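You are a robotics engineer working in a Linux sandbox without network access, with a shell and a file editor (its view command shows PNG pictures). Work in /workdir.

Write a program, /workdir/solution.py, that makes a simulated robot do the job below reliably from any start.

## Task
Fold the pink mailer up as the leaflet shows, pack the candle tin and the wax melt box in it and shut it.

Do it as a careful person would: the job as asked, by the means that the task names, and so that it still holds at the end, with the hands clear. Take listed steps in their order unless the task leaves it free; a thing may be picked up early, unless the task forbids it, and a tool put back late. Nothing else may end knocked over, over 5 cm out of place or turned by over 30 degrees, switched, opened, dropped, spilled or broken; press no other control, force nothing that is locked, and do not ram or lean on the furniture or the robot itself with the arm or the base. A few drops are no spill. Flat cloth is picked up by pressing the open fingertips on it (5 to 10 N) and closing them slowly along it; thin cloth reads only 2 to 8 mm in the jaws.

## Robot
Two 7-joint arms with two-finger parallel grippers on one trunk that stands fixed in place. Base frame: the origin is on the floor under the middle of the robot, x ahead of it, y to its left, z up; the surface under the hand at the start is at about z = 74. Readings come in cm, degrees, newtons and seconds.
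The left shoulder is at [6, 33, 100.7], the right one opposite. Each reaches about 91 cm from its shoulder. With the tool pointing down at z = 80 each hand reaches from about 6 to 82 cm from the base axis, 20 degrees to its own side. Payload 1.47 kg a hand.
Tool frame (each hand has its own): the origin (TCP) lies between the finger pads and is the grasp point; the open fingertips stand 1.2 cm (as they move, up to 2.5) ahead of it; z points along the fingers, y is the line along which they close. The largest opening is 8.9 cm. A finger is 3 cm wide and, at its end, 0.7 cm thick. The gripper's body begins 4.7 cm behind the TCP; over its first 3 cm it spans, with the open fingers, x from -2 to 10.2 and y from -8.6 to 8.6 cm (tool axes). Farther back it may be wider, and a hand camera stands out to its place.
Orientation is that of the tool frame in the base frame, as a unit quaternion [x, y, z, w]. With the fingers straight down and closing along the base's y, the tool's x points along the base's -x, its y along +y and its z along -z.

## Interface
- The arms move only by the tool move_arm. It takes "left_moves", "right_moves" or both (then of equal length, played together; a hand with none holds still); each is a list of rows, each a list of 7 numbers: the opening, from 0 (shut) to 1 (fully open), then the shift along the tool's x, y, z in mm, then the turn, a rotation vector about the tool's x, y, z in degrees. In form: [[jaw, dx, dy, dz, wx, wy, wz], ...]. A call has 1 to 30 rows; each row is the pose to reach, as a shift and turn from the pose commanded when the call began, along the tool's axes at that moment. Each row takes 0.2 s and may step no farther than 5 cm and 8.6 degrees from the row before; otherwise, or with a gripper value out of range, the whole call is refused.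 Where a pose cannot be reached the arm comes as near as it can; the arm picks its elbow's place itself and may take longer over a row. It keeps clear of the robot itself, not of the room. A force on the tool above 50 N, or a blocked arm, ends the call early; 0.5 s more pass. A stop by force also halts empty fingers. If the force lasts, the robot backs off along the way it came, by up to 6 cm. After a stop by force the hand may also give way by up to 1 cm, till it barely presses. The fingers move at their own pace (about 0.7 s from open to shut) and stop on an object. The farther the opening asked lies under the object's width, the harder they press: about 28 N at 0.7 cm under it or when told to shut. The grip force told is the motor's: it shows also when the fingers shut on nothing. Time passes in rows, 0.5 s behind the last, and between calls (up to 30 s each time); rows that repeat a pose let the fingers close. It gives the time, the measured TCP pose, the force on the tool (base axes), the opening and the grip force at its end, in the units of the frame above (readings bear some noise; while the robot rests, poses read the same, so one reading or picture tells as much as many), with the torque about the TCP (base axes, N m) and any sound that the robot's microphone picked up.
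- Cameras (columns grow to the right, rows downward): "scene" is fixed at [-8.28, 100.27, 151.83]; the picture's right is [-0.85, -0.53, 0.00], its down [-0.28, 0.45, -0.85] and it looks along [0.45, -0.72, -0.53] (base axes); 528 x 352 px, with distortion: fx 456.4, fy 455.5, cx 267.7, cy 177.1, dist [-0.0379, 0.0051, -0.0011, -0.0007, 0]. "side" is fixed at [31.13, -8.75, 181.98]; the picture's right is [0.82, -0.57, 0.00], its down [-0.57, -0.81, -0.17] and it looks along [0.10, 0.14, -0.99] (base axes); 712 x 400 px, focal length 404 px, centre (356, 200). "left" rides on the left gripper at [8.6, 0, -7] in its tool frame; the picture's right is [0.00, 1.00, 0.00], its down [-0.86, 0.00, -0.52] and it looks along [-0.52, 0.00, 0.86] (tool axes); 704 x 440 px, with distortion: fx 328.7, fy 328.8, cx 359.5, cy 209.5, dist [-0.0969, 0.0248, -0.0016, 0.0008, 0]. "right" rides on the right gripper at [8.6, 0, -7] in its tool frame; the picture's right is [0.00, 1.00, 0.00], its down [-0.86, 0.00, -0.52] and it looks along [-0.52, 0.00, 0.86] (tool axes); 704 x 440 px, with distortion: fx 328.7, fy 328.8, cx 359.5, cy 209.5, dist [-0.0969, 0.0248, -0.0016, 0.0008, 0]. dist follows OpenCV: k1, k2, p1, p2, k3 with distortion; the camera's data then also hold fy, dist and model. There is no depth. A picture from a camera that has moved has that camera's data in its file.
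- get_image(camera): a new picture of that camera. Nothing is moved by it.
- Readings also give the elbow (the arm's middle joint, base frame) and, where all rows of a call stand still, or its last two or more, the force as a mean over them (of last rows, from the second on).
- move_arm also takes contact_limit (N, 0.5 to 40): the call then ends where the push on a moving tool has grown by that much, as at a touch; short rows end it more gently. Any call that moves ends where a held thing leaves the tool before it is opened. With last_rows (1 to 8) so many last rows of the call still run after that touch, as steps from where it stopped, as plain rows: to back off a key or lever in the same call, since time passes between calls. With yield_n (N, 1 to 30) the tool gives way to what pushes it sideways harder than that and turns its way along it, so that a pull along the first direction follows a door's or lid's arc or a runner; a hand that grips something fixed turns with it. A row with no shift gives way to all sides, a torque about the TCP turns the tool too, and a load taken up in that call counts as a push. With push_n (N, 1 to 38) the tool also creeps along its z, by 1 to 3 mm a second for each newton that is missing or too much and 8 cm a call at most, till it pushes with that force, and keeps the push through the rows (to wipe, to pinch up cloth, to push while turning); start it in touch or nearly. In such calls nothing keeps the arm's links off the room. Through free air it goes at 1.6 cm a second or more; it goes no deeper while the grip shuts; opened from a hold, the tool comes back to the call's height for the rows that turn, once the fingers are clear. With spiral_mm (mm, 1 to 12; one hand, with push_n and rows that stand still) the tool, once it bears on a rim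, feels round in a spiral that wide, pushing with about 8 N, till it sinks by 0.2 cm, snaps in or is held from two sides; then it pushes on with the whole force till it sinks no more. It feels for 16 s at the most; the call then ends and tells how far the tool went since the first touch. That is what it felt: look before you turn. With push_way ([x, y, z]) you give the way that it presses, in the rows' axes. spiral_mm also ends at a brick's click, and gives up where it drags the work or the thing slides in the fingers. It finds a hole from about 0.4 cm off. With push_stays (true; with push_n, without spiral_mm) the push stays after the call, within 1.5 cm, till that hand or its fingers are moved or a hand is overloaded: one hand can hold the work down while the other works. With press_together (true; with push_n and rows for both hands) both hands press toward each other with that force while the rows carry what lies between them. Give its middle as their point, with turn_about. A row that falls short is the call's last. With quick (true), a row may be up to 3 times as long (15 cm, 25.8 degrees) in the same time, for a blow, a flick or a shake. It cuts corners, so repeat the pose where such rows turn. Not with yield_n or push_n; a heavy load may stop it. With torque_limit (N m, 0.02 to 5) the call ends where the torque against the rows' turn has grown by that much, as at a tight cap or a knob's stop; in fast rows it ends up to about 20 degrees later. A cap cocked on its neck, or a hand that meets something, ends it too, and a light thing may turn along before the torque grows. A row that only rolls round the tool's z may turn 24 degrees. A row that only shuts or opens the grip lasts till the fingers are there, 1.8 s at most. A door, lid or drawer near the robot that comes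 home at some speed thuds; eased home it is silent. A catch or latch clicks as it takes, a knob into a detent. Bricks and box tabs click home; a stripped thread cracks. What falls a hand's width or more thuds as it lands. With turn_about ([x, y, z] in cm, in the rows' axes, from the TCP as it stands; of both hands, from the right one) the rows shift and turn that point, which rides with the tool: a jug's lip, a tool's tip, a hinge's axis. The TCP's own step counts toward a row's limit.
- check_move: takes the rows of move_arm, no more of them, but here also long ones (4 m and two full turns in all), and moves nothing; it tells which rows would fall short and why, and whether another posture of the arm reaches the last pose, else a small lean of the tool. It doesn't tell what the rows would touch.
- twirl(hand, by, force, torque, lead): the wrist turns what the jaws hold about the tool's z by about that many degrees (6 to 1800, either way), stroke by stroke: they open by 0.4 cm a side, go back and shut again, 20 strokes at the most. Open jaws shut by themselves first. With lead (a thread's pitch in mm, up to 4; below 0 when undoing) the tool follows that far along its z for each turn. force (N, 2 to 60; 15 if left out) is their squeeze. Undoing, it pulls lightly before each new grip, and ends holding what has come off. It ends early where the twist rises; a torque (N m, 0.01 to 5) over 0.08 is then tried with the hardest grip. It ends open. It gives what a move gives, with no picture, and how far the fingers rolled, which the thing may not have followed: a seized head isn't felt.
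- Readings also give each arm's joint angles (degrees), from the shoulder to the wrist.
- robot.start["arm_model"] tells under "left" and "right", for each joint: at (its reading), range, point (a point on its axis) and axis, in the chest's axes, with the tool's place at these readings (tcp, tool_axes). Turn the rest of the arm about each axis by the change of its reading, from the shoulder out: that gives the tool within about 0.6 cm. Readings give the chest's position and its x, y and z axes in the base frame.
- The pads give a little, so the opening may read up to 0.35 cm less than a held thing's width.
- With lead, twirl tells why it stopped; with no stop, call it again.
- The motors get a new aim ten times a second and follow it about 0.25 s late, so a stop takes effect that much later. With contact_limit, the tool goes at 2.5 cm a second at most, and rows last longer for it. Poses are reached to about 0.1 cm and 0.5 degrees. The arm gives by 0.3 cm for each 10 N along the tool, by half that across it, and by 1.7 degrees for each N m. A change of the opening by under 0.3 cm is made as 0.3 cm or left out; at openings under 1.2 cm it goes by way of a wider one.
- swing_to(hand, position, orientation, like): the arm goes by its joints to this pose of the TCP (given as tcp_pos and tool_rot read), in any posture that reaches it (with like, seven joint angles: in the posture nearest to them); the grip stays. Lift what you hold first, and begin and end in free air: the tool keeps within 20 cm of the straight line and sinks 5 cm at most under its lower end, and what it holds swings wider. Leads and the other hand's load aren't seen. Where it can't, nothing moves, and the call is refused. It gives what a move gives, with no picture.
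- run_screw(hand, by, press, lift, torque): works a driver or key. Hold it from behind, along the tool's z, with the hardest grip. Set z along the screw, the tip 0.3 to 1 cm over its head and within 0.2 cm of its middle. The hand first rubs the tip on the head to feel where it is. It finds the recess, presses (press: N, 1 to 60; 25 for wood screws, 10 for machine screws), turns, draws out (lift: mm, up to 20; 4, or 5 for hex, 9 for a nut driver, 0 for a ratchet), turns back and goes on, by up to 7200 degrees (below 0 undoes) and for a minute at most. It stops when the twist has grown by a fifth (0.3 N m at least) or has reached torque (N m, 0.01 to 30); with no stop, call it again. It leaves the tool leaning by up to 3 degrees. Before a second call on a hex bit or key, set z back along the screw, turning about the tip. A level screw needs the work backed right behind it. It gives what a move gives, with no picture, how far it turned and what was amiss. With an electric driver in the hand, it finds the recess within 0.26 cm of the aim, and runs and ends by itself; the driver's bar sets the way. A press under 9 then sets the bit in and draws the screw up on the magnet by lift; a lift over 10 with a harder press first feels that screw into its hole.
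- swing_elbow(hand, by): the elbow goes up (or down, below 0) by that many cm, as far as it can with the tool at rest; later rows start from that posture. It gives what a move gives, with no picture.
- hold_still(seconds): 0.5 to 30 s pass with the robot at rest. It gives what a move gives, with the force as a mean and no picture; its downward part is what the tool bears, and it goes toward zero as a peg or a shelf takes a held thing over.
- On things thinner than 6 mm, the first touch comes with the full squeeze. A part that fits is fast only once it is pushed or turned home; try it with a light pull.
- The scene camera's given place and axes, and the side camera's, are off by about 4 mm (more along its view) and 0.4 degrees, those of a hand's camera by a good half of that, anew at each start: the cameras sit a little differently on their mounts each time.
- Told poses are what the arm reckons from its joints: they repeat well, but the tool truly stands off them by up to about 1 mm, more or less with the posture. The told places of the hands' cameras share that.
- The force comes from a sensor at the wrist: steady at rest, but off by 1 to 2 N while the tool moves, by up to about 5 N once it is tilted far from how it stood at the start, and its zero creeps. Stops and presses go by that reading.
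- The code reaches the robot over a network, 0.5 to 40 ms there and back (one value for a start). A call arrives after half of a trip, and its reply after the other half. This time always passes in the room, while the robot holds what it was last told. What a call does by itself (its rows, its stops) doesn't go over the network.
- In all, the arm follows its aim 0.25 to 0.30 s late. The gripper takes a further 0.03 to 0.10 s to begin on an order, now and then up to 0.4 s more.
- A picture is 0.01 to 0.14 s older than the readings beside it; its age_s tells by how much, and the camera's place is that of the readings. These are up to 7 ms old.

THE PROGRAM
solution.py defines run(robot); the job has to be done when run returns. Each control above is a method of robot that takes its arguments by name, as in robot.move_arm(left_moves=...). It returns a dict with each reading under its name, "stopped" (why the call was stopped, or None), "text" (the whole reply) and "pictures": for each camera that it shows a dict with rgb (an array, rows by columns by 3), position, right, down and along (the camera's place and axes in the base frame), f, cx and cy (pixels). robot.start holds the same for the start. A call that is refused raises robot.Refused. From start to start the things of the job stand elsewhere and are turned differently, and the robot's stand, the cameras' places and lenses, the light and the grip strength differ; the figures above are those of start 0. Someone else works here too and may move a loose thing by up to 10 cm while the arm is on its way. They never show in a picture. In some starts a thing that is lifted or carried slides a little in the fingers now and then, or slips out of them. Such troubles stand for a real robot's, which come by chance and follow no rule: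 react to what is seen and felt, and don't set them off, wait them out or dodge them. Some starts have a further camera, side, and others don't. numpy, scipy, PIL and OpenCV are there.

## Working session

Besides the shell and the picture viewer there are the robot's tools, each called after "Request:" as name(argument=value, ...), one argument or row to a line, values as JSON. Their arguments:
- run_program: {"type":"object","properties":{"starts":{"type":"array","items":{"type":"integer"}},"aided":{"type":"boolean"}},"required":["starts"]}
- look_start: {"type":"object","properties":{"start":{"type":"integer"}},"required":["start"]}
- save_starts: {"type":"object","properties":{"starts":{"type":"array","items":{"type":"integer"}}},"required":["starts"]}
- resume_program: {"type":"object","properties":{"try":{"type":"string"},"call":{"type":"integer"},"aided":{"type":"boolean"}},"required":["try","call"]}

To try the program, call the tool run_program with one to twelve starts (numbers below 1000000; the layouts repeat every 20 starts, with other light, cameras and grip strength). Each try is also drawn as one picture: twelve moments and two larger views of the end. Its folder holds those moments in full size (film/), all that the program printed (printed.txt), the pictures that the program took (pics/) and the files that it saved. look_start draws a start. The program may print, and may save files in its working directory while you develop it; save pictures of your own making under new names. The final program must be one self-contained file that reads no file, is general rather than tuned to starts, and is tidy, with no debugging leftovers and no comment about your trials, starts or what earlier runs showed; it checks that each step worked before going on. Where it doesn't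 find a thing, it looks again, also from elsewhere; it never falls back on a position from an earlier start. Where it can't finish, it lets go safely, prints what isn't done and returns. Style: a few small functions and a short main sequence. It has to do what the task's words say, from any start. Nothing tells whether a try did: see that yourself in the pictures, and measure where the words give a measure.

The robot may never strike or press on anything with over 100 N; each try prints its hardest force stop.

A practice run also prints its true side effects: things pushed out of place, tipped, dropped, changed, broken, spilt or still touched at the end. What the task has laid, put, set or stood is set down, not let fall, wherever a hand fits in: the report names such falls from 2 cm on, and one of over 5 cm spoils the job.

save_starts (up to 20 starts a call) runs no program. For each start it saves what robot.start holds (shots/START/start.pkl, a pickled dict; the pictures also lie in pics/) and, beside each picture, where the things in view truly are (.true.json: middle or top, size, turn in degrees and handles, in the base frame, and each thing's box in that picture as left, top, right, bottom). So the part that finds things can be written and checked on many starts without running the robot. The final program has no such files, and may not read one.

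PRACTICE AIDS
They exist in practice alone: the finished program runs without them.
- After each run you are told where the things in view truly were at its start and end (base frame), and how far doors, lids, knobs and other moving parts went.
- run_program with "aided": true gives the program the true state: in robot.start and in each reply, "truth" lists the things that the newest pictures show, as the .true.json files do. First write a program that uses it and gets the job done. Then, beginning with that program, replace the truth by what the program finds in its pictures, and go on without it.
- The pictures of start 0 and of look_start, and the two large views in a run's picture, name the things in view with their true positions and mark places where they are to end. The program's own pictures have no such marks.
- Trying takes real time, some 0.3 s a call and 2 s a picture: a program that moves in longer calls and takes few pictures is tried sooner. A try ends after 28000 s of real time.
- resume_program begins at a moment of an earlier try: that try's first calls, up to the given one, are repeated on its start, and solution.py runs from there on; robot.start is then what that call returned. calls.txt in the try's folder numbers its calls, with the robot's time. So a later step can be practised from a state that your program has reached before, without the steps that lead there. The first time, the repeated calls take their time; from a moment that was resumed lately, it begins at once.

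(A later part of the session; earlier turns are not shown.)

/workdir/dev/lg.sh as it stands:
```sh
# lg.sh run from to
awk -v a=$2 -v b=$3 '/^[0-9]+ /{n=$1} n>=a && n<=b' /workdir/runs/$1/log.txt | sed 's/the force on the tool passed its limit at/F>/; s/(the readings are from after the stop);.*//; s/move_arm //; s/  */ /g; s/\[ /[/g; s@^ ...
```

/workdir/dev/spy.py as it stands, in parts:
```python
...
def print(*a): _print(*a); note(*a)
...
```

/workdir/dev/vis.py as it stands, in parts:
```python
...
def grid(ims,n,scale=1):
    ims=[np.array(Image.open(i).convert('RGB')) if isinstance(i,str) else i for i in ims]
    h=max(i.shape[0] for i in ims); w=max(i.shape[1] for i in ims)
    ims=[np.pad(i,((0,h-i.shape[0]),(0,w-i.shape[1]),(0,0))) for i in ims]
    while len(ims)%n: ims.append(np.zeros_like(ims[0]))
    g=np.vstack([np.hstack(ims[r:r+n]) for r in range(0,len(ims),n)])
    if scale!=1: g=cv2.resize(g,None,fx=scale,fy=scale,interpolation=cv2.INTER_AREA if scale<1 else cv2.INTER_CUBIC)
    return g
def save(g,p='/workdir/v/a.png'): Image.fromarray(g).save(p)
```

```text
truly, at the end (base frame, cm): pink mailer middle [41.4, 12.7, 74.1], turned -88.0 degrees; candle tin middle [43.9, 18.1, 75.6], turned 5.0 degrees; pink mailer inside top [41.8, 12.7, 74.3], turned -88.0 degrees; wax melt box middle [40.7, 12.3, 75.3], turned 2.0 degrees; pink mailer right wall top middle [41.7, 3.7, 81.1], turned to 83.0 degrees (shut 90.0, open 0.0); pink mailer left wall top middle [41.0, 21.7, 81.1], turned to 85.8 degrees (shut 90.0, open 0.0); pink mailer right lid wing middle [41.7, 4.7, 78.5], turned to 93.4 degrees (shut 90.0, open 0.0); pink mailer left lid wing middle [41.1, 20.9, 78.5], turned to 90.1 degrees (shut 90.0, open 0.0); pink mailer right outer wall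 middle [41.7, 3.4, 77.6], turned to 89.6 degrees (shut 90.0, open 0.0); pink mailer left outer wall middle [41.0, 22.1, 77.6], turned to 89.6 degrees (shut 90.0, open 0.0); pink mailer right front ear middle [38.5, 3.6, 77.5], turned to 89.5 degrees (shut 90.0, open 0.0); pink mailer right inner wall middle [41.7, 4.1, 77.7], turned to 96.4 degrees (shut 90.0, open 0.0); pink mailer left front ear middle [37.9, 21.6, 77.5], turned to 89.5 degrees (shut 90.0, open 0.0); pink mailer left inner wall middle [41.1, 21.3, 77.7], turned to 93.6 degrees (shut 90.0, open 0.0); pink mailer right back ear middle [44.8, 3.8, 77.4], turned to 89.5 degrees (shut 90.0, open 0.0); pink mailer left back ear middle [44.1, 21.8, 77.4], turned to 89.5 degrees (shut 90.0, open 0.0)
truly, parts that move: pink mailer left outer wall turns from 90 (shut) to 0 (open) degrees: -0 at the start, -0.1 to 90.4 on the way, 89.6 at the end; pink mailer left wall top turns from 90 (shut) to 0 (open) degrees: 0 at the start, -0.8 to 87.9 on the way, 85.8 at the end; pink mailer left back ear turns from 90 (shut) to 0 (open) degrees: 0 at the start, -1.2 to 147.3 on the way, 89.5 at the end; pink mailer left inner wall turns from 90 (shut) to 0 (open) degrees: 0 at the start, 0 to 121.3 on the way, 93.6 at the end; pink mailer left front ear turns from 90 (shut) to 0 (open) degrees: -0 at the start, -3.7 to 149.1 on the way, 89.5 at the end; pink mailer back wall turns from 90 (shut) to 0 (open) degrees: -0 at the start, -0 to 136.4 on the way, 90 at the end; pink mailer left lid wing turns from 90 (shut) to 0 (open) degrees: 0 at the start, -1.5 to 157.5 on the way, 90.1 at the end; pink mailer front wall turns from 90 (shut) to 0 (open) degrees: 0 at the start, 0 to 136.6 on the way, 89.3 at the end
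Setback: stopped in row 13 (right hand): the force on the tool passed its limit at 50 N (the readings are from after the stop); the commanded pose is now the measured one
Setback: stopped in row 6 (left hand): the force on the tool passed its limit at 50 N (the readings are from after the stop); the commanded pose is now the measured one
The mailer is folded, packed and shut.

start 4: the program ran to its end; ended at 853 s after 359 calls; force stops 0; side effects: none; picture: runs/056_start4/film.png
truly, at the start (base frame, cm): pink mailer middle [39.5, 19.5, 74.1], turned -118.0 degrees; candle tin middle [46.0, -11.5, 75.3], turned 74.0 degrees; pink mailer inside top [39.8, 19.3, 74.3], turned -118.0 degrees; wax melt box middle [53.5, -22.2, 75.0], turned -32.0 degrees; pink mailer front wall middle [31.5, 23.7, 74.1], turned to 0.0 degrees (shut 90.0, open 0.0); pink mailer left outer wall middle [45.5, 30.8, 74.1], turned to -0.0 degrees (shut 90.0, open 0.0); pink mailer back wall middle [47.5, 15.2, 74.1], turned to -0.0 degrees (shut 90.0, open 0.0); pink mailer left front ear middle [36.9, 33.8, 74.1], turned to -0.0 degrees (shut 90.0, open 0.0); pink mailer left back ear middle [52.8, 25.5, 74.1], turned to 0.0 degrees (shut 90.0, open 0.0); pink mailer right inner wall middle [30.0, 1.5, 74.1], turned to 0.0 degrees (shut 90.0, open 0.0); pink mailer left wall top middle [47.2, 34.1, 74.1], turned to 0.0 degrees (shut 90.0, open 0.0); pink mailer right back ear middle [42.0, 5.1, 74.1], turned to 0.0 degrees (shut 90.0, open 0.0); pink mailer right wall top middle [31.7, 4.8, 74.1], turned to 0.0 degrees (shut 90.0, open 0.0); pink mailer right lid wing middle [50.4, 1.5, 74.1], turned to 0.0 degrees (shut 90.0, open 0.0); pink mailer right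 outer wall middle [33.5, 8.1, 74.1], turned to -0.0 degrees (shut 90.0, open 0.0); pink mailer right front ear middle [26.2, 13.5, 74.1], turned to -0.0 degrees (shut 90.0, open 0.0)
truly, at the end (base frame, cm): pink mailer middle [41.2, 12.5, 74.1], turned -88.0 degrees; candle tin middle [43.6, 18.0, 75.6], turned -175.0 degrees; pink mailer inside top [41.6, 12.5, 74.3], turned -88.0 degrees; wax melt box middle [40.8, 12.1, 75.3], turned 1.0 degrees; pink mailer right wall top middle [41.4, 3.5, 81.1], turned to 85.6 degrees (shut 90.0, open 0.0); pink mailer left wall top middle [40.9, 21.5, 81.1], turned to 86.6 degrees (shut 90.0, open 0.0); pink mailer left lid wing middle [41.0, 20.7, 78.4], turned to 89.1 degrees (shut 90.0, open 0.0); pink mailer right lid wing middle [41.5, 4.4, 78.4], turned to 93.0 degrees (shut 90.0, open 0.0); pink mailer right outer wall middle [41.4, 3.1, 77.6], turned to 89.6 degrees (shut 90.0, open 0.0); pink mailer left outer wall middle [40.9, 21.8, 77.6], turned to 89.6 degrees (shut 90.0, open 0.0); pink mailer right front ear middle [38.3, 3.4, 77.5], turned to 89.5 degrees (shut 90.0, open 0.0); pink mailer right inner wall middle [41.4, 3.9, 77.7], turned to 93.8 degrees (shut 90.0, open 0.0); pink mailer left front ear middle [37.7, 21.4, 77.5], turned to 89.5 degrees (shut 90.0, open 0.0); pink mailer left inner wall middle [40.9, 21.1, 77.7], turned to 92.8 degrees (shut 90.0, open 0.0); pink mailer right back ear middle [44.5, 3.6, 77.4], turned to 89.5 degrees (shut 90.0, open 0.0); pink mailer left back ear middle [44.0, 21.6, 77.4], turned to 89.5 degrees (shut 90.0, open 0.0)
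truly, parts that move: pink mailer front wall turns from 90 (shut) to 0 (open) degrees: 0 at the start, 0 to 136.4 on the way, 89.3 at the end; pink mailer left outer wall turns from 90 (shut) to 0 (open) degrees: -0 at the start, -0.1 to 90.4 on the way, 89.6 at the end; pink mailer back wall turns from 90 (shut) to 0 (open) degrees: -0 at the start, -0.1 to 136.5 on the way, 90 at the end; pink mailer left front ear turns from 90 (shut) to 0 (open) degrees: -0 at the start, -3.4 to 150.1 on the way, 89.5 at the end; pink mailer left back ear turns from 90 (shut) to 0 (open) degrees: 0 at the start, -1.2 to 148.5 on the way, 89.5 at the end; pink mailer right inner wall turns from 90 (shut) to 0 (open) degrees: 0 at the start, 0 to 123.8 on the way, 93.8 at the end; pink mailer left wall top turns from 90 (shut) to 0 (open) degrees: 0 at the start, -1 to 88.4 on the way, 86.6 at the end; pink mailer right back ear turns from 90 (shut) to 0 (open) degrees: 0 at the start, -2.7 to 139 on the way, 89.5 at the end
Setback: the right hand fell short
Setback: the right hand fell short
Setback: the right hand fell short
Setback: the edge slipped off the pad
The mailer is folded, packed and shut.

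start 5: the program ran to its end; ended at 794 s after 328 calls; force stops 1, the hardest at 64 N; side effects: none; picture: runs/056_start5/film.png
truly, at the start (base frame, cm): pink mailer middle [42.3, 14.7, 74.1], turned -68.0 degrees; candle tin middle [46.0, -13.8, 75.3], turned 143.0 degrees; pink mailer inside top [42.6, 14.8, 74.3], turned -68.0 degrees; wax melt box middle [36.0, -8.9, 75.0], turned 107.0 degrees; pink mailer left lid wing middle [55.0, 31.4, 74.1], turned to 0.0 degrees (shut 90.0, open 0.0); pink mailer left back ear middle [46.3, 28.7, 74.1], turned to 0.0 degrees (shut 90.0, open 0.0); pink mailer lid middle [59.0, 21.4, 74.1], turned to -0.0 degrees (shut 90.0, open 0.0); pink mailer tuck flap middle [67.0, 24.6, 74.1], turned to -0.0 degrees (shut 90.0, open 0.0); pink mailer back wall middle [50.7, 18.1, 74.1], turned to -0.0 degrees (shut 90.0, open 0.0); pink mailer left outer wall middle [37.5, 26.6, 74.1], turned to -0.0 degrees (shut 90.0, open 0.0); pink mailer right front ear middle [38.2, 0.7, 74.1], turned to -0.0 degrees (shut 90.0, open 0.0); pink mailer left wall top middle [36.1, 30.1, 74.1], turned to 0.0 degrees (shut 90.0, open 0.0); pink mailer right inner wall middle [49.8, -4.2, 74.1], turned to 0.0 degrees (shut 90.0, open 0.0); pink mailer left inner wall middle [34.7, 33.5, 74.1], turned to 0.0 degrees (shut 90.0, open 0.0); pink mailer right wall top middle [48.4, -0.7, 74.1], turned to 0.0 degrees (shut 90.0, open 0.0); pink mailer right lid wing middle [63.0, 11.4, 74.1], turned to 0.0 degrees (shut 90.0, open 0.0)
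truly, at the end (base frame, cm): pink mailer middle [41.4, 12.5, 74.1], turned -89.0 degrees; candle tin middle [44.0, 17.8, 75.6], turned -102.0 degrees; pink mailer inside top [41.8, 12.5, 74.3], turned -89.0 degrees; wax melt box middle [40.8, 11.9, 75.3], turned -179.0 degrees; pink mailer right wall top middle [41.5, 3.4, 81.1], turned to 83.3 degrees (shut 90.0, open 0.0); pink mailer left wall top middle [41.3, 21.5, 81.0], turned to 91.9 degrees (shut 90.0, open 0.0); pink mailer left lid wing middle [41.4, 20.6, 78.3], turned to 91.1 degrees (shut 90.0, open 0.0); pink mailer left outer wall middle [41.3, 21.8, 77.6], turned to 89.6 degrees (shut 90.0, open 0.0); pink mailer right lid wing middle [41.6, 4.4, 78.3], turned to 93.1 degrees (shut 90.0, open 0.0); pink mailer right outer wall middle [41.5, 3.1, 77.6], turned to 89.6 degrees (shut 90.0, open 0.0); pink mailer left front ear middle [38.1, 21.4, 77.5], turned to 89.5 degrees (shut 90.0, open 0.0); pink mailer right front ear middle [38.3, 3.4, 77.5], turned to 89.5 degrees (shut 90.0, open 0.0); pink mailer right inner wall middle [41.5, 3.8, 77.7], turned to 96.1 degrees (shut 90.0, open 0.0); pink mailer left inner wall middle [41.3, 21.1, 77.6], turned to 87.5 degrees (shut 90.0, open 0.0); pink mailer left back ear middle [44.3, 21.5, 77.4], turned to 89.5 degrees (shut 90.0, open 0.0); pink mailer right back ear middle [44.6, 3.5, 77.4], turned to 89.5 degrees (shut 90.0, open 0.0)
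truly, parts that move: pink mailer left lid wing turns from 90 (shut) to 0 (open) degrees: 0 at the start, -2.9 to 157.8 on the way, 91.1 at the end; pink mailer left back ear turns from 90 (shut) to 0 (open) degrees: 0 at the start, -1.3 to 148.2 on the way, 89.5 at the end; pink mailer lid turns from 90 (shut) to 0 (open) degrees: -0 at the start, -4 to 90.6 on the way, 90.6 at the end; pink mailer tuck flap turns from 90 (shut) to 0 (open) degrees: -0 at the start, -36.4 to 112.2 on the way, 89 at the end; pink mailer back wall turns from 90 (shut) to 0 (open) degrees: -0 at the start, -0 to 136.2 on the way, 90 at the end; pink mailer left outer wall turns from 90 (shut) to 0 (open) degrees: -0 at the start, -0.1 to 90.4 on the way, 89.6 at the end; pink mailer right front ear turns from 90 (shut) to 0 (open) degrees: -0 at the start, -5.4 to 140.5 on the way, 89.5 at the end; pink mailer left wall top turns from 90 (shut) to 0 (open) degrees: 0 at the start, -0.8 to 93.9 on the way, 91.9 at the end
Setback: stopped in row 8 (left hand): the force on the tool passed its limit at 64 N (the readings are from after the stop); the commanded pose is now the measured one
Setback: the wax melt box slipped out
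The mailer is folded, packed and shut.

start 6: the program ran to its end; ended at 780 s after 314 calls; force stops 0; side effects: none; picture: runs/056_start6/film.png
truly, at the start (base frame, cm): pink mailer middle [38.9, 25.4, 74.1], turned -128.0 degrees; candle tin middle [39.2, -11.4, 75.3], turned 171.0 degrees; pink mailer inside top [39.2, 25.1, 74.3], turned -128.0 degrees; wax melt box middle [50.3, -7.8, 75.0], turned -5.0 degrees; pink mailer right lid wing middle [46.3, 5.7, 74.1], turned to 0.0 degrees (shut 90.0, open 0.0); pink mailer tuck flap middle [59.7, 8.8, 74.1], turned to -0.0 degrees (shut 90.0, open 0.0); pink mailer right back ear middle [38.7, 10.8, 74.1], turned to 0.0 degrees (shut 90.0, open 0.0); pink mailer front wall middle [31.8, 31.0, 74.1], turned to 0.0 degrees (shut 90.0, open 0.0); pink mailer lid middle [53.0, 14.2, 74.1], turned to -0.0 degrees (shut 90.0, open 0.0); pink mailer back wall middle [46.0, 19.7, 74.1], turned to -0.0 degrees (shut 90.0, open 0.0); pink mailer left front ear middle [39.0, 40.0, 74.1], turned to -0.0 degrees (shut 90.0, open 0.0); pink mailer left outer wall middle [46.8, 35.4, 74.1], turned to -0.0 degrees (shut 90.0, open 0.0); pink mailer right front ear middle [24.7, 21.9, 74.1], turned to -0.0 degrees (shut 90.0, open 0.0); pink mailer right outer wall middle [30.9, 15.3, 74.1], turned to -0.0 degrees (shut 90.0, open 0.0); red pillar candle middle [35.9, -34.0, 77.5], turned 90.0 degrees; pink mailer left back ear middle [53.0, 28.8, 74.1], turned to 0.0 degrees (shut 90.0, open 0.0)
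truly, at the end (base frame, cm): pink mailer middle [41.8, 11.9, 74.1], turned -91.0 degrees; candle tin middle [44.6, 17.1, 75.6], turned -76.0 degrees; pink mailer inside top [42.2, 11.9, 74.3], turned -91.0 degrees; wax melt box middle [41.3, 11.3, 75.3], turned -2.0 degrees; pink mailer left wall top middle [42.0, 20.9, 81.1], turned to 89.7 degrees (shut 90.0, open 0.0); pink mailer right wall top middle [41.6, 2.9, 81.1], turned to 84.9 degrees (shut 90.0, open 0.0); pink mailer left lid wing middle [42.1, 20.0, 78.4], turned to 90.9 degrees (shut 90.0, open 0.0); pink mailer left outer wall middle [42.0, 21.2, 77.6], turned to 89.6 degrees (shut 90.0, open 0.0); pink mailer right lid wing middle [41.7, 3.8, 78.4], turned to 93.1 degrees (shut 90.0, open 0.0); pink mailer right outer wall middle [41.6, 2.5, 77.6], turned to 89.6 degrees (shut 90.0, open 0.0); pink mailer left front ear middle [38.8, 21.0, 77.5], turned to 89.5 degrees (shut 90.0, open 0.0); pink mailer left inner wall middle [42.0, 20.5, 77.7], turned to 89.7 degrees (shut 90.0, open 0.0); pink mailer right front ear middle [38.4, 3.0, 77.5], turned to 89.5 degrees (shut 90.0, open 0.0); pink mailer right inner wall middle [41.6, 3.3, 77.7], turned to 94.5 degrees (shut 90.0, open 0.0); pink mailer left back ear middle [45.1, 20.8, 77.4], turned to 89.5 degrees (shut 90.0, open 0.0); pink mailer right back ear middle [44.7, 2.8, 77.4], turned to 89.5 degrees (shut 90.0, open 0.0)
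truly, parts that move: pink mailer right lid wing turns from 90 (shut) to 0 (open) degrees: 0 at the start, 0 to 158 on the way, 93.1 at the end; pink mailer tuck flap turns from 90 (shut) to 0 (open) degrees: -0 at the start, -38.3 to 111.8 on the way, 89.5 at the end; pink mailer right back ear turns from 90 (shut) to 0 (open) degrees: 0 at the start, -2.9 to 137.7 on the way, 89.5 at the end; pink mailer front wall turns from 90 (shut) to 0 (open) degrees: 0 at the start, 0 to 137.5 on the way, 89.3 at the end; pink mailer lid turns from 90 (shut) to 0 (open) degrees: -0 at the start, -2.8 to 90.1 on the way, 90.1 at the end; pink mailer back wall turns from 90 (shut) to 0 (open) degrees: -0 at the start, -0 to 136.7 on the way, 90 at the end; pink mailer left front ear turns from 90 (shut) to 0 (open) degrees: -0 at the start, -5.1 to 150.8 on the way, 89.5 at the end; pink mailer left outer wall turns from 90 (shut) to 0 (open) degrees: -0 at the start, -0.1 to 90.4 on the way, 89.6 at the end
The mailer is folded, packed and shut.

start 7: the program ran to its end; ended at 742 s after 293 calls; force stops 1, the hardest at 55 N; side effects: none; picture: runs/056_start7/film.png
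truly, at the start (base frame, cm): pink mailer middle [34.7, 5.0, 74.1], turned -85.0 degrees; candle tin middle [47.1, -19.7, 75.3], turned -72.0 degrees; pink mailer inside top [35.1, 5.0, 74.3], turned -85.0 degrees; wax melt box middle [33.5, -30.1, 75.0], turned 132.0 degrees; lantern roof middle [59.9, -53.0, 76.7], turned -90.0 degrees; pink mailer back wall middle [43.8, 5.9, 74.1], turned to -0.0 degrees (shut 90.0, open 0.0); pink mailer left back ear middle [42.5, 17.3, 74.1], turned to 0.0 degrees (shut 90.0, open 0.0); pink mailer left outer wall middle [33.5, 17.8, 74.1], turned to -0.0 degrees (shut 90.0, open 0.0); red pillar candle middle [35.9, -49.0, 77.5], turned 90.0 degrees; grooved post middle [48.6, -59.0, 80.8], turned -90.0 degrees; pink mailer right inner wall middle [36.6, -15.2, 74.1], turned to 0.0 degrees (shut 90.0, open 0.0); pink mailer left wall top middle [33.1, 21.5, 74.1], turned to 0.0 degrees (shut 90.0, open 0.0); pink mailer front wall middle [25.7, 4.2, 74.1], turned to -0.0 degrees (shut 90.0, open 0.0); grooved post middle [44.1, -59.0, 80.8], turned -90.0 degrees; pink mailer lid middle [52.7, 6.7, 74.1], turned to -0.0 degrees (shut 90.0, open 0.0); pink mailer left front ear middle [24.7, 15.6, 74.1], turned to -0.0 degrees (shut 90.0, open 0.0)
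truly, at the end (base frame, cm): pink mailer middle [41.5, 12.1, 74.1], turned -90.0 degrees; candle tin middle [44.1, 17.5, 75.6], turned 59.0 degrees; pink mailer inside top [41.9, 12.1, 74.3], turned -90.0 degrees; wax melt box middle [40.9, 11.5, 75.3], turned -180.0 degrees; pink mailer left wall top middle [41.4, 21.1, 81.1], turned to 90.0 degrees (shut 90.0, open 0.0); pink mailer right wall top middle [41.5, 3.1, 81.1], turned to 83.4 degrees (shut 90.0, open 0.0); pink mailer left lid wing middle [41.5, 20.3, 78.4], turned to 89.5 degrees (shut 90.0, open 0.0); pink mailer left outer wall middle [41.4, 21.5, 77.6], turned to 89.6 degrees (shut 90.0, open 0.0); pink mailer right lid wing middle [41.6, 4.0, 78.4], turned to 92.9 degrees (shut 90.0, open 0.0); pink mailer right outer wall middle [41.5, 2.8, 77.6], turned to 89.6 degrees (shut 90.0, open 0.0); pink mailer left front ear middle [38.2, 21.1, 77.5], turned to 89.5 degrees (shut 90.0, open 0.0); pink mailer left inner wall middle [41.4, 20.8, 77.7], turned to 89.4 degrees (shut 90.0, open 0.0); pink mailer right front ear middle [38.3, 3.1, 77.5], turned to 89.5 degrees (shut 90.0, open 0.0); pink mailer right inner wall middle [41.5, 3.5, 77.7], turned to 96.0 degrees (shut 90.0, open 0.0); pink mailer left back ear middle [44.5, 21.1, 77.4], turned to 89.5 degrees (shut 90.0, open 0.0); pink mailer right back ear middle [44.6, 3.1, 77.4], turned to 89.5 degrees (shut 90.0, open 0.0)
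truly, parts that move: pink mailer back wall turns from 90 (shut) to 0 (open) degrees: -0 at the start, -0.2 to 136.5 on the way, 90.1 at the end; pink mailer left back ear turns from 90 (shut) to 0 (open) degrees: 0 at the start, -1.2 to 149.3 on the way, 89.5 at the end; pink mailer left outer wall turns from 90 (shut) to 0 (open) degrees: -0 at the start, -0.1 to 90.4 on the way, 89.6 at the end; pink mailer right inner wall turns from 90 (shut) to 0 (open) degrees: 0 at the start, 0 to 124.8 on the way, 96 at the end; pink mailer left wall top turns from 90 (shut) to 0 (open) degrees: 0 at the start, -1 to 91.9 on the way, 90 at the end; pink mailer front wall turns from 90 (shut) to 0 (open) degrees: -0 at the start, -0 to 137.4 on the way, 89.3 at the end; pink mailer lid turns from 90 (shut) to 0 (open) degrees: -0 at the start, -2 to 90.4 on the way, 90.4 at the end; pink mailer left front ear turns from 90 (shut) to 0 (open) degrees: -0 at the start, -5 to 152.2 on the way, 89.5 at the end
Setback: stopped in row 12 (left hand): the force on the tool passed its limit at 55 N (the readings are from after the stop); the commanded pose is now the measured one
The mailer is folded, packed and shut.

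start 8: the program ran to its end; ended at 89 s after 60 calls; force stops 0; side effects: none; picture: runs/056_start8/film.png
truly, at the start (base frame, cm): pink mailer middle [32.7, 17.1, 74.1], turned -84.0 degrees; candle tin middle [36.3, -13.2, 75.3], turned -56.0 degrees; pink mailer inside top [33.1, 17.1, 74.3], turned -84.0 degrees; wax melt box middle [52.3, -5.0, 75.0], turned -87.0 degrees; pink mailer left lid wing middle [49.5, 29.6, 74.1], turned to 0.0 degrees (shut 90.0, open 0.0); pink mailer left back ear middle [40.4, 29.5, 74.1], turned to 0.0 degrees (shut 90.0, open 0.0); pink mailer back wall middle [41.7, 18.0, 74.1], turned to -0.0 degrees (shut 90.0, open 0.0); pink mailer lid middle [50.6, 18.9, 74.1], turned to -0.0 degrees (shut 90.0, open 0.0); pink mailer left outer wall middle [31.4, 29.8, 74.1], turned to -0.0 degrees (shut 90.0, open 0.0); pink mailer right inner wall middle [34.7, -3.1, 74.1], turned to 0.0 degrees (shut 90.0, open 0.0); pink mailer left wall top middle [31.0, 33.6, 74.1], turned to 0.0 degrees (shut 90.0, open 0.0); pink mailer tuck flap middle [59.1, 19.8, 74.1], turned to -0.0 degrees (shut 90.0, open 0.0); pink mailer right wall top middle [34.3, 0.6, 74.1], turned to 0.0 degrees (shut 90.0, open 0.0); pink mailer right back ear middle [42.7, 6.6, 74.1], turned to 0.0 degrees (shut 90.0, open 0.0); pink mailer left inner wall middle [30.6, 37.3, 74.1], turned to 0.0 degrees (shut 90.0, open 0.0); pink mailer right outer wall middle [34.0, 4.4, 74.1], turned to -0.0 degrees (shut 90.0, open 0.0)
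truly, at the end (base frame, cm): pink mailer middle [32.7, 17.1, 74.1], turned -84.0 degrees; candle tin middle [53.4, -25.0, 75.3], turned -18.0 degrees; pink mailer inside top [33.1, 17.1, 74.3], turned -84.0 degrees; wax melt box middle [48.0, -3.0, 76.3], turned -95.0 degrees; pink mailer right inner wall middle [34.7, -3.1, 74.1], turned to 0.0 degrees (shut 90.0, open 0.0); pink mailer left inner wall middle [30.6, 37.3, 74.1], turned to 0.0 degrees (shut 90.0, open 0.0); pink mailer left wall top middle [31.0, 33.6, 74.1], turned to 0.0 degrees (shut 90.0, open 0.0); pink mailer right wall top middle [34.3, 0.6, 74.1], turned to 0.0 degrees (shut 90.0, open 0.0); pink mailer left outer wall middle [31.4, 29.8, 74.1], turned to -0.0 degrees (shut 90.0, open 0.0); pink mailer right outer wall middle [34.0, 4.4, 74.1], turned to -0.0 degrees (shut 90.0, open 0.0); pink mailer left back ear middle [40.4, 29.5, 74.1], turned to 0.0 degrees (shut 90.0, open 0.0); pink mailer right back ear middle [42.7, 6.6, 74.1], turned to 0.0 degrees (shut 90.0, open 0.0); pink mailer left front ear middle [22.6, 27.6, 74.1], turned to -0.0 degrees (shut 90.0, open 0.0); pink mailer right front ear middle [24.9, 4.7, 74.1], turned to -0.0 degrees (shut 90.0, open 0.0); pink mailer left lid wing middle [49.5, 29.6, 74.1], turned to 0.0 degrees (shut 90.0, open 0.0); pink mailer right lid wing middle [51.7, 8.2, 74.1], turned to 0.0 degrees (shut 90.0, open 0.0)
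truly, parts that move: pink mailer left lid wing turns from 90 (shut) to 0 (open) degrees: 0 at the start, 0 to 0 on the way, 0 at the end; pink mailer left back ear turns from 90 (shut) to 0 (open) degrees: 0 at the start, 0 to 0 on the way, 0 at the end; pink mailer back wall turns from 90 (shut) to 0 (open) degrees: -0 at the start, -0 to -0 on the way, -0 at the end; pink mailer lid turns from 90 (shut) to 0 (open) degrees: -0 at the start, -0 to -0 on the way, -0 at the end; pink mailer left outer wall turns from 90 (shut) to 0 (open) degrees: -0 at the start, -0 to -0 on the way, -0 at the end; pink mailer right inner wall turns from 90 (shut) to 0 (open) degrees: 0 at the start, 0 to 0 on the way, 0 at the end; pink mailer left wall top turns from 90 (shut) to 0 (open) degrees: 0 at the start, 0 to 0 on the way, 0 at the end; pink mailer tuck flap turns from 90 (shut) to 0 (open) degrees: -0 at the start, -0 to -0 on the way, -0 at the end
Setback: the wax melt box is not in the jaws
Setback: the wax melt box is not in the jaws
Setback: the wax melt box is not in the jaws
Setback: the wax melt box is not in the jaws
Stopping: a step failed again and again. Not done: making room, the front wall, loosening the inner walls, the back wall, the ears, the side walls, packing, the wings and the tuck flap, shutting the lid.

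start 10: the program ran to its end; ended at 785 s after 314 calls; force stops 2, the hardest at 64 N; side effects: none; picture: runs/056_start10/film.png
truly, at the start (base frame, cm): pink mailer middle [44.6, 2.1, 74.1], turned -94.0 degrees; candle tin middle [60.6, -27.4, 75.3], turned 86.0 degrees; pink mailer inside top [45.0, 2.1, 74.3], turned -94.0 degrees; wax melt box middle [62.7, -16.9, 75.0], turned -20.0 degrees; pink mailer left outer wall middle [45.5, 14.9, 74.1], turned to -0.0 degrees (shut 90.0, open 0.0); pink mailer left wall top middle [45.8, 18.7, 74.1], turned to 0.0 degrees (shut 90.0, open 0.0); pink mailer left front ear middle [36.5, 14.3, 74.1], turned to -0.0 degrees (shut 90.0, open 0.0); pink mailer left inner wall middle [46.0, 22.4, 74.1], turned to 0.0 degrees (shut 90.0, open 0.0); pink mailer left back ear middle [54.3, 13.0, 74.1], turned to 0.0 degrees (shut 90.0, open 0.0); grooved post middle [53.6, -59.0, 80.8], turned -90.0 degrees; grooved post middle [49.1, -59.0, 80.8], turned -90.0 degrees; lantern roof middle [64.9, -53.0, 76.7], turned -90.0 degrees; pink mailer front wall middle [35.5, 2.8, 74.1], turned to 0.0 degrees (shut 90.0, open 0.0); pink mailer right inner wall middle [43.1, -18.1, 74.1], turned to 0.0 degrees (shut 90.0, open 0.0); grooved post middle [44.6, -59.0, 80.8], turned -90.0 degrees; pink mailer back wall middle [53.7, 1.5, 74.1], turned to -0.0 degrees (shut 90.0, open 0.0)
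truly, at the end (base frame, cm): pink mailer middle [42.1, 12.1, 74.1], turned -89.0 degrees; candle tin middle [44.7, 17.3, 75.6], turned 166.0 degrees; pink mailer inside top [42.5, 12.1, 74.3], turned -89.0 degrees; wax melt box middle [41.6, 11.4, 75.3], turned 1.0 degrees; pink mailer left wall top middle [41.9, 21.1, 81.0], turned to 91.7 degrees (shut 90.0, open 0.0); pink mailer right wall top middle [42.2, 3.1, 81.1], turned to 84.8 degrees (shut 90.0, open 0.0); pink mailer left lid wing middle [42.0, 20.2, 78.4], turned to 92.2 degrees (shut 90.0, open 0.0); pink mailer left outer wall middle [41.9, 21.5, 77.6], turned to 89.6 degrees (shut 90.0, open 0.0); pink mailer left front ear middle [38.8, 21.1, 77.5], turned to 89.5 degrees (shut 90.0, open 0.0); pink mailer left inner wall middle [41.9, 20.8, 77.6], turned to 87.7 degrees (shut 90.0, open 0.0); pink mailer right lid wing middle [42.3, 4.1, 78.4], turned to 92.9 degrees (shut 90.0, open 0.0); pink mailer right outer wall middle [42.3, 2.8, 77.6], turned to 89.6 degrees (shut 90.0, open 0.0); pink mailer right front ear middle [39.1, 3.1, 77.5], turned to 89.5 degrees (shut 90.0, open 0.0); pink mailer right inner wall middle [42.2, 3.5, 77.7], turned to 94.6 degrees (shut 90.0, open 0.0); pink mailer left back ear middle [45.0, 21.2, 77.4], turned to 89.5 degrees (shut 90.0, open 0.0); pink mailer right back ear middle [45.3, 3.2, 77.4], turned to 89.5 degrees (shut 90.0, open 0.0)
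truly, parts that move: pink mailer left outer wall turns from 90 (shut) to 0 (open) degrees: -0 at the start, -0.1 to 90.4 on the way, 89.6 at the end; pink mailer left wall top turns from 90 (shut) to 0 (open) degrees: 0 at the start, -0.8 to 93.6 on the way, 91.7 at the end; pink mailer left front ear turns from 90 (shut) to 0 (open) degrees: -0 at the start, -1.6 to 153.8 on the way, 89.5 at the end; pink mailer left inner wall turns from 90 (shut) to 0 (open) degrees: 0 at the start, 0 to 121.3 on the way, 87.7 at the end; pink mailer left back ear turns from 90 (shut) to 0 (open) degrees: 0 at the start, -1.4 to 150.4 on the way, 89.5 at the end; pink mailer front wall turns from 90 (shut) to 0 (open) degrees: 0 at the start, 0 to 135.2 on the way, 89.1 at the end; pink mailer right inner wall turns from 90 (shut) to 0 (open) degrees: 0 at the start, 0 to 124.6 on the way, 94.6 at the end; pink mailer back wall turns from 90 (shut) to 0 (open) degrees: -0 at the start, -0 to 135.5 on the way, 89.8 at the end
Setback: the edge slipped off the pad
Setback: the wall is not in the jaws
Setback: stopped in row 11 (right hand): the force on the tool passed its limit at 50 N (the readings are from after the stop); the commanded pose is now the measured one
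Setback: stopped in row 12 (left hand): the force on the tool passed its limit at 64 N (the readings are from after the stop); the commanded pose is now the measured one
The mailer is folded, packed and shut.

start 15: the program ran to its end; ended at 756 s after 301 calls; force stops 0; side effects: none; picture: runs/056_start15/film.png
truly, at the start (base frame, cm): pink mailer middle [53.4, 21.4, 74.1], turned -86.0 degrees; candle tin middle [53.7, -14.2, 75.3], turned -74.0 degrees; pink mailer inside top [53.8, 21.4, 74.3], turned -86.0 degrees; wax melt box middle [66.3, -24.4, 75.0], turned 98.0 degrees; red pillar candle middle [50.9, -39.0, 77.5], turned 90.0 degrees; pink mailer front wall middle [44.4, 20.7, 74.1], turned to 0.0 degrees (shut 90.0, open 0.0); grooved post middle [59.2, -49.0, 80.8], turned -90.0 degrees; grooved post middle [63.7, -49.0, 80.8], turned -90.0 degrees; grooved post middle [54.7, -49.0, 80.8], turned -90.0 degrees; pink mailer left front ear middle [43.6, 32.2, 74.1], turned to -0.0 degrees (shut 90.0, open 0.0); pink mailer left outer wall middle [52.4, 34.2, 74.1], turned to -0.0 degrees (shut 90.0, open 0.0); grooved post middle [50.2, -49.0, 80.8], turned -90.0 degrees; lantern roof middle [74.9, -43.0, 76.7], turned -90.0 degrees; pink mailer left wall top middle [52.2, 37.9, 74.1], turned to 0.0 degrees (shut 90.0, open 0.0); pink mailer back wall middle [62.5, 22.1, 74.1], turned to -0.0 degrees (shut 90.0, open 0.0); pink mailer right front ear middle [45.4, 9.2, 74.1], turned to -0.0 degrees (shut 90.0, open 0.0)
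truly, at the end (base frame, cm): pink mailer middle [46.9, 12.2, 74.1], turned -89.0 degrees; candle tin middle [49.4, 17.7, 75.6], turned 40.0 degrees; pink mailer inside top [47.3, 12.3, 74.3], turned -89.0 degrees; wax melt box middle [46.3, 11.8, 75.3], turned -179.0 degrees; pink mailer right wall top middle [47.0, 3.2, 81.1], turned to 84.5 degrees (shut 90.0, open 0.0); pink mailer left wall top middle [46.8, 21.3, 81.1], turned to 86.9 degrees (shut 90.0, open 0.0); pink mailer left lid wing middle [46.8, 20.5, 78.5], turned to 89.2 degrees (shut 90.0, open 0.0); pink mailer right lid wing middle [47.0, 4.2, 78.5], turned to 93.8 degrees (shut 90.0, open 0.0); pink mailer right outer wall middle [47.0, 2.9, 77.6], turned to 89.6 degrees (shut 90.0, open 0.0); pink mailer left outer wall middle [46.8, 21.6, 77.6], turned to 89.6 degrees (shut 90.0, open 0.0); pink mailer right front ear middle [43.8, 3.2, 77.5], turned to 89.5 degrees (shut 90.0, open 0.0); pink mailer right inner wall middle [47.0, 3.6, 77.7], turned to 94.9 degrees (shut 90.0, open 0.0); pink mailer left front ear middle [43.6, 21.2, 77.5], turned to 89.5 degrees (shut 90.0, open 0.0); pink mailer left inner wall middle [46.8, 20.9, 77.7], turned to 92.5 degrees (shut 90.0, open 0.0); pink mailer right back ear middle [50.0, 3.3, 77.4], turned to 89.5 degrees (shut 90.0, open 0.0); pink mailer left back ear middle [49.8, 21.3, 77.4], turned to 89.5 degrees (shut 90.0, open 0.0)
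truly, parts that move: pink mailer front wall turns from 90 (shut) to 0 (open) degrees: 0 at the start, 0 to 137.3 on the way, 89.3 at the end; pink mailer left front ear turns from 90 (shut) to 0 (open) degrees: -0 at the start, -4.9 to 148.7 on the way, 89.5 at the end; pink mailer left outer wall turns from 90 (shut) to 0 (open) degrees: -0 at the start, -0.2 to 90.4 on the way, 89.6 at the end; pink mailer left wall top turns from 90 (shut) to 0 (open) degrees: 0 at the start, -1.1 to 89.1 on the way, 86.9 at the end; pink mailer back wall turns from 90 (shut) to 0 (open) degrees: -0 at the start, -0.4 to 136.3 on the way, 90.2 at the end; pink mailer right front ear turns from 90 (shut) to 0 (open) degrees: -0 at the start, -4.9 to 139.7 on the way, 89.5 at the end; pink mailer left inner wall turns from 90 (shut) to 0 (open) degrees: 0 at the start, 0 to 121.8 on the way, 92.5 at the end; pink mailer left back ear turns from 90 (shut) to 0 (open) degrees: 0 at the start, -1.3 to 145.6 on the way, 89.5 at the end
The mailer is folded, packed and shut.
```

```bash
cd /workdir; for s in 0 1 2 4 5 6 7 10 15; do echo "--- $s"; grep -v "Setback: stopped\|nowhere" runs/056_start$s/notes.txt | grep "stopped\|Setback\|FIXED\|heard\|short" | sed 's/the force on the tool passed its limit at/F>/; s/(the readings are from after the stop);.*//' | cut -c1-150; done; cat runs/056_start8/notes.txt | cut -c1-140
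```

```text
--- 0
[160] bend_ear stopped in row 13 (right hand): F> 50 N 
[199] (41.2,12.2,0.0) e(0.1,-0.1,-0.2) LFE=88/70 ROW=90/90 RWT=82/90 RIW=97/90 FIXED LFE
[206] lock heard: click, click | stopped in row 6 (left hand): F> 50 N 
[212] (41.0,12.2,0.0) e(0.2,-0.1,-0.2) LOW=90/90 LWT=83/90 LIW=96/90 RWT=81/90 RIW=99/90 FIXED RWT
[303] (41.4,12.2,0.0) e(0.1,-0.1,-0.1) LWT=82/90 LIW=97/90 RIW=99/90 FIXED RIW
--- 1
[221] lock heard: click, click | stopped in row 8 (left hand): F> 59 N 
--- 2
[177] bend_ear stopped in row 13 (right hand): F> 50 N 
[228] lock heard: click, click | stopped in row 6 (left hand): F> 50 N 
--- 4
[68] Setback: the right hand fell short
[79] Setback: the right hand fell short
[90] Setback: the right hand fell short
[151] Setback: the edge slipped off the pad
[249] lock heard: click, click
[254] (41.3,12.3,0.3) e(-0.0,0.1,-0.0) LFE=88/73 ROW=90/90 FIXED LFE
[261] lock heard: click, click
--- 5
[146] (37.6,11.9,0.0) e(-0.0,0.1,0.4) lid=1/3 TF=4/17 FIXED TF
[204] (41.5,12.3,0.3) e(0.0,0.1,0.1) LFE=89/79 ROW=90/89 RWT=86/90 FIXED LFE
[211] lock heard: click, click | stopped in row 8 (left hand): F> 64 N 
[251] Setback: the wax melt box slipped out
--- 6
[210] (41.4,12.0,0.0) e(0.1,-0.0,-0.4) LFE=88/71 LBE=88/83 ROW=90/90 FIXED LFE
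--- 7
[185] lock heard: click, click
[197] lock heard: click, click | stopped in row 12 (left hand): F> 55 N 
--- 10
[63] Setback: the edge slipped off the pad
[143] (41.5,12.3,-0.3) e(-0.2,-0.3,-0.4) LFE=90/79 LBE=87/86 LIW=16/12 FIXED LFE
[171] Setback: the wall is not in the jaws
[176] (42.0,12.4,0.0) e(-0.2,-0.2,-0.1) TF=4/57 LBE=87/83 RFE=68/62 RBE=67/63 RIW=18/10 FIXED TF
[182] lift stopped in row 11 (right hand): F> 50 N 
[187] (41.9,12.4,1.0) e(-0.2,-0.2,-0.7) TF=4/52 RIW=18/8 FIXED TF RIW
[208] (42.0,12.4,0.8) e(-0.2,-0.4,-0.5) LFE=90/61 LBE=85/80 ROW=90/91 FIXED LFE
[215] lock heard: click, click | stopped in row 12 (left hand): F> 64 N 
--- 15
[12] can [36.3, -13.2, 75.3] -56.0 e(0.00,0.05)
[12] wax [52.3, -5.0, 75.0] -87.0 e(0.15,-0.10,0)
[12] == 0 done t=16 edge 19.90
[16] can [36.3, -13.2, 75.3] -56.0 e(0.00,0.00)
[23] can [53.4, -25.0, 75.3] -18.0 e(0.00,0.10)
[27] wax [52.3, -5.0, 75.0] -87.0 e(-0.00,-0.15,-1)
[30] Setback: the wax melt box is not in the jaws
[32] wax [48.1, -3.0, 76.3] -95.0 e(-1.10,-1.20,0)
[35] wax [48.0, -3.0, 76.3] -96.0 e(-0.00,-0.90,20)
[38] Setback: the wax melt box is not in the jaws
[40] wax [48.0, -3.0, 76.3] -96.0 e(0.80,-1.75,-9)
[44] wax [47.9, -3.0, 76.3] -95.0 e(-0.40,-0.75,-23)
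[47] Setback: the wax melt box is not in the jaws
[49] wax [47.9, -3.0, 76.3] -95.0 e(-1.30,-1.80,7)
[53] wax [47.9, -3.0, 76.3] -95.0 e(0.15,-0.95,20)
[56] Setback: the wax melt box is not in the jaws
[58] wax [47.9, -3.0, 76.3] -95.0 e(0.80,-1.80,-9)
[58] Stopping: a step failed again and again. Not done: making room, the front wall, loosening the inner walls, the back wall, the ears, the
```

```bash
cd /workdir; sh dev/lg.sh 056_start8 24 40; ls runs/056_start8/pics; python3 - <<'E'
import sys; sys.path.insert(0,'dev')
import vis,glob
f=sorted(glob.glob('runs/056_start8/pics/*right.png'))
print(f)
vis.save(vis.grid(f[6:10],2,0.75))
E
```

```text
24 pick/withdraw t=41.4 
 l p=[33.04 35.67 100.02] F=[-0.43 -0.36 -0.01] o=8.87 g=0.1 q=[-23 -41 6 146 16 78 84]
 r p=[37.05 -4.13 100.05] F=[-0.44 0.64 0.01] o=8.84 g=0.1 q=[26 -15 11 129 15 60 -125]
25 face/swing t=43.3 
 r p=[36.93 -4.09 100. ] F=[0.1 0.2 0. ] o=8.84 g=0.1 q=[39 -15 0 129 11 60 -66]
26 park/pick t=45.0 
 r p=[52.47 -3.95 91.89] F=[0.94 0.39 -0.27] o=8.84 g=0.1 q=[36 19 -2 100 -4 63 -58]
[27] wax [52.3, -5.0, 75.0] -87.0 e(-0.00,-0.15,-1)
28 pick/take t=46.3 
 r p=[52.34 -3.9 80.12] F=[0.6 0.7 -0.2] o=6.84 g=0.0 q=[37 29 -4 107 -3 47 -56]
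29 pick/take t=48.7 
 r p=[52.34 -3.93 77.09] F=[-0.29 -0.35 3.1 ] o=6.88 g=0.9 q=[36 32 -3 107 -3 44 -56]
30 pick/take t=50.2 
 r p=[52.32 -3.93 76.9 ] F=[0.19 0.01 1.3 ] o=3.8 g=0.0 q=[36 32 -3 107 -3 44 -56]
[30] Setback: the wax melt box is not in the jaws
31 make_room/let_go t=51.4 
 l p=[33.05 35.74 100.48] F=[-0.44 -0.32 -0.17] o=8.87 g=0.0 q=[-23 -41 6 145 16 78 85]
 r p=[52.32 -3.93 77.4 ] F=[0.3 0.1 0.03] o=3.8 g=0.1 q=[36 32 -3 107 -3 44 -56]
[32] wax [48.1, -3.0, 76.3] -95.0 e(-1.10,-1.20,0)
33 pick/withdraw t=54.5 
 l p=[33.06 35.76 99.97] F=[-0.18 -0.26 -0.23] o=8.87 g=0.1 q=[-24 -41 6 146 16 78 89]
 r p=[36.9 -4.06 100.01] F=[-0.54 -0.11 -0.16] o=8.87 g=0.2 q=[37 -15 2 129 12 60 -65]
34 park/pick t=55.9 
 r p=[47.15 -2.97 91.87] F=[-0.5 -0.2 -1.1] o=8.87 g=0.1 q=[35 12 3 109 -5 62 -45]
[35] wax [48.0, -3.0, 76.3] -96.0 e(-0.00,-0.90,20)
36 pick/take t=57.2 
 r p=[47.79 -2.67 80.16] F=[-0.1 0.4 0. ] o=6.77 g=0.1 q=[36 23 2 115 -8 44 -61]
37 pick/take t=59.5 
 r p=[47.74 -2.71 76.93] F=[0.19 0.26 -0.21] o=6.77 g=0.0 q=[36 27 2 116 -8 39 -60]
38 pick/take t=60.9 
 r p=[47.74 -2.71 76.93] F=[0.15 0.21 -0.1 ] o=3.76 g=0.1 q=[36 27 2 116 -8 39 -60]
[38] Setback: the wax melt box is not in the jaws
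39 make_room/let_go t=62.1 
 l p=[33.03 35.75 100.49] F=[-0.4 -0.16 -0.1 ] o=8.87 g=0.0 q=[-24 -41 6 145 16 79 89]
 r p=[47.73 -2.68 77.44] F=[0.04 0.14 -0.23] o=3.76 g=0.0 q=[36 26 2 116 -8 40 -60]
[40] wax [48.0, -3.0, 76.3] -96.0 e(0.80,-1.75,-9)
000_left.json
000_left.png
000_right.json
000_right.png
000_scene.json
000_scene.png
000_side.json
000_side.png
003_right.json
003_right.png
004_left.json
004_left.png
008_right.json
008_right.png
009_left.json
009_left.png
013_right.json
013_right.png
014_left.json
014_left.png
020_right.json
020_right.png
029_right.json
029_right.png
034_right.json
034_right.png
040_right.json
040_right.png
044_right.json
044_right.png
050_right.json
050_right.png
055_right.json
055_right.png
061_right.json
061_right.png
066_right.json
066_right.png
072_right.json
072_right.png
['runs/056_start8/pics/000_right.png', 'runs/056_start8/pics/003_right.png', 'runs/056_start8/pics/008_right.png', 'runs/056_start8/pics/013_right.png', 'runs/056_start8/pics/020_right.png', 'runs/056_start8/pics/029_right.png', 'runs/056_start8/pics/034_right.png', 'runs/056_start8/pics/040_right.png', 'runs/056_start8/pics/044_right.png', 'runs/056_start8/pics/050_right.png', 'runs/056_start8/pics/055_right.png', 'runs/056_start8/pics/061_right.png', 'runs/056_start8/pics/066_right.png', 'runs/056_start8/pics/072_right.png']
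```

View /workdir/v/a.png

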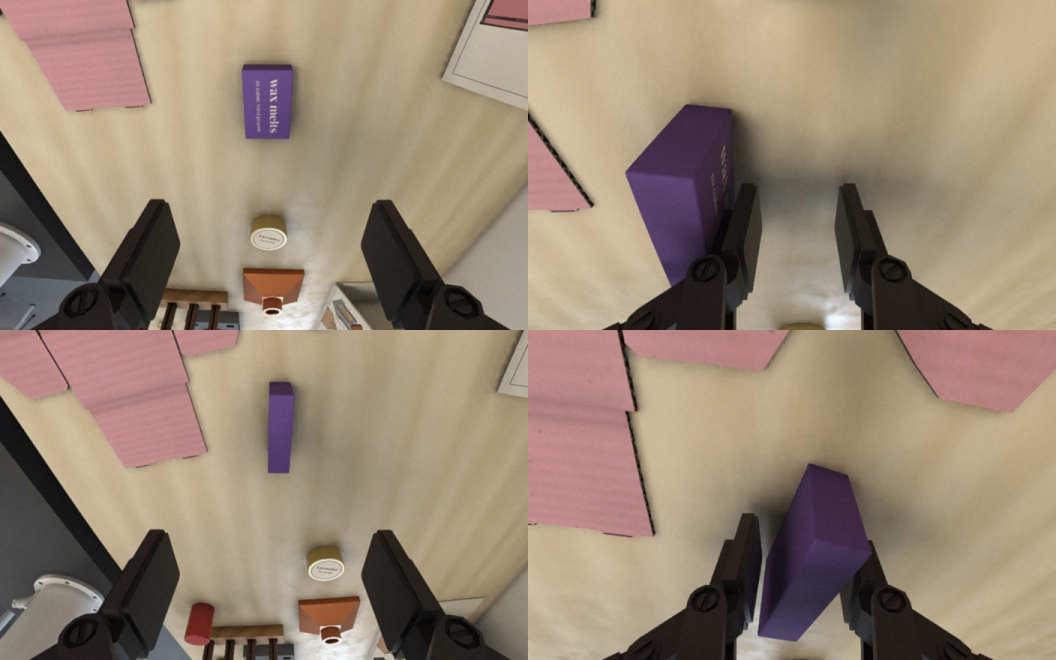

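```bash
cd /workdir; grep -n "can \|wax \|== " runs/056_start1/notes.txt | cut -c1-110 | head -32; grep "can \|wax \|== [67]\|Setb" runs/056_start5/notes.txt | cut -c1-110 | tail -14; sh dev/lg.sh 056_start5 246 254
```

```text
1:[12] can [31.9, -3.4, 75.3] -163.0 e(-0.05,-0.15)
2:[12] wax [61.8, 5.3, 75.0] -104.0 e(0.20,0.10,4)
3:[12] == 0 done t=21 edge 24.90
4:[16] can [31.9, -3.4, 75.3] -163.0 e(-0.10,0.00)
5:[23] can unseen None [52.9, -24.6, 75.3]
6:[25] can unseen None [52.9, -24.6, 75.3]
7:[27] can unseen None [52.9, -24.6, 75.3]
8:[29] can unseen None [52.9, -24.6, 75.3]
9:[31] can [52.9, -24.6, 75.3] -139.0 e(-0.05,-0.20)
10:[34] wax [61.8, 5.3, 75.0] -104.0 e(-0.00,-0.25,0)
11:[41] wax [58.1, -14.8, 75.0] -20.0 e(0.10,-0.10,0)
13:[45] == 1 done t=83 
18:[78] == 2 done t=159 
21:[101] == 3 done t=210 
26:[153] == 4 done t=351 
30:[192] == 5 done t=462 
35:[227] == 6 done t=557 
36:[231] can unseen None [52.9, -24.6, 75.3]
37:[234] can unseen None [52.9, -24.6, 75.3]
38:[236] can unseen None [52.9, -24.6, 75.3]
39:[238] can unseen None [52.9, -24.6, 75.3]
40:[240] can unseen None [52.9, -24.6, 75.3]
41:[242] can unseen None [52.9, -24.6, 75.3]
42:[244] can unseen None [52.9, -24.6, 75.3]
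43:[246] can unseen None [52.9, -24.6, 75.3]
44:[248] can unseen None [52.9, -24.6, 75.3]
45:[250] can unseen None [52.9, -24.6, 75.3]
46:[252] can unseen None [52.9, -24.6, 75.3]
49:[261] can unseen None [52.9, -24.6, 75.3]
50:[263] can unseen None [52.9, -24.6, 75.3]
51:[265] can unseen None [52.9, -24.6, 75.3]
52:[267] can unseen None [52.9, -24.6, 75.3]
[211] Setback: stopped in row 8 (left hand): the force on the tool passed its limit at 64 N (the readings are 
[217] == 6 done t=534 
[221] can [53.2, -25.1, 75.3] -173.0 e(0.00,0.05)
[235] can [43.6, 12.7, 75.6] -93.0 e(0.05,0.05)
[244] can [44.0, 17.7, 75.6] -103.0 e(0.10,0.05)
[247] wax [58.2, -14.9, 75.0] 160.0 e(0.15,-0.10,0)
[251] Setback: the wax melt box slipped out
[259] wax [39.9, -3.8, 75.0] -179.0 e(0.05,0.05,1)
[261] wax [39.9, -3.8, 75.0] -179.0 e(0.10,0.20,-2)
[263] wax [39.9, -3.8, 75.0] -179.0 e(0.10,0.20,-1)
[265] wax [39.9, -3.8, 75.0] -179.0 e(-0.00,-0.00,-1)
[269] wax [39.9, -3.8, 75.0] -179.0 e(0.10,-0.00,-1)
[282] wax [40.7, 11.9, 75.3] -180.0 e(0.30,-0.00,0)
[286] == 7 done t=676 
246 put/pick t=603.4 
 r p=[57.28 -14.63 91.99] F=[0.43 0.14 -0.24] o=8.89 g=0.0 q=[26 14 -6 109 -2 54 -138]
[247] wax [58.2, -14.9, 75.0] 160.0 e(0.15,-0.10,0)
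248 pick/take t=604.7 
 r p=[57.34 -14.7 80.21] F=[0.2 -0.2 -0.2] o=6.76 g=0.1 q=[25 25 -4 114 -2 37 -137]
249 pick/take t=607.0 
 r p=[57.16 -14.58 76.84] F=[-0.08 0.35 -0.03] o=6.76 g=0.0 q=[26 29 -6 115 -1 32 -138]
250 pick/take t=608.6 
 r p=[57.23 -14.57 76.98] F=[-0.35 0.55 1.6 ] o=4.6 g=22.5 q=[27 28 -6 115 -1 32 -138]
251 put/carry t=613.4 heard: thud | stopped in row 22 (right hand): the held thing left the tool; 
 r p=[38.97 2.42 86.37] F=[0.3 1.3 -0.3] o=3.84 g=0.0 q=[38 9 10 126 -8 43 -126]
[251] Setback: the wax melt box slipped out
252 pack/let_go t=614.5 
 l p=[39.2 32.54 100.52] F=[-0.49 0.29 -0.17] o=8.85 g=0.0 q=[-8 -28 0 137 13 72 79]
 r p=[38.97 2.4 86.86] F=[-0.08 0.46 -0.39] o=3.84 g=0.0 q=[38 8 11 126 -8 44 -126]
253 look/withdraw t=616.9 
 l p=[39.22 32.49 99.99] F=[-0.25 0.74 -0.17] o=8.85 g=0.1 q=[-8 -28 0 138 13 71 79]
 r p=[39.33 -7.56 100. ] F=[-0.26 0.31 -0.28] o=8.89 g=0.1 q=[30 -16 2 130 13 60 -124]
254 face/swing t=622.3 
 r p=[39.36 -7.51 99.99] F=[0. 0.1 -0.4] o=8.89 g=0.0 q=[31 -16 2 130 12 60 117]
[256] (41.2,12.4,0.2) e(0.0,0.1,-0.1) RWT=84/90 RIW=95/90
```

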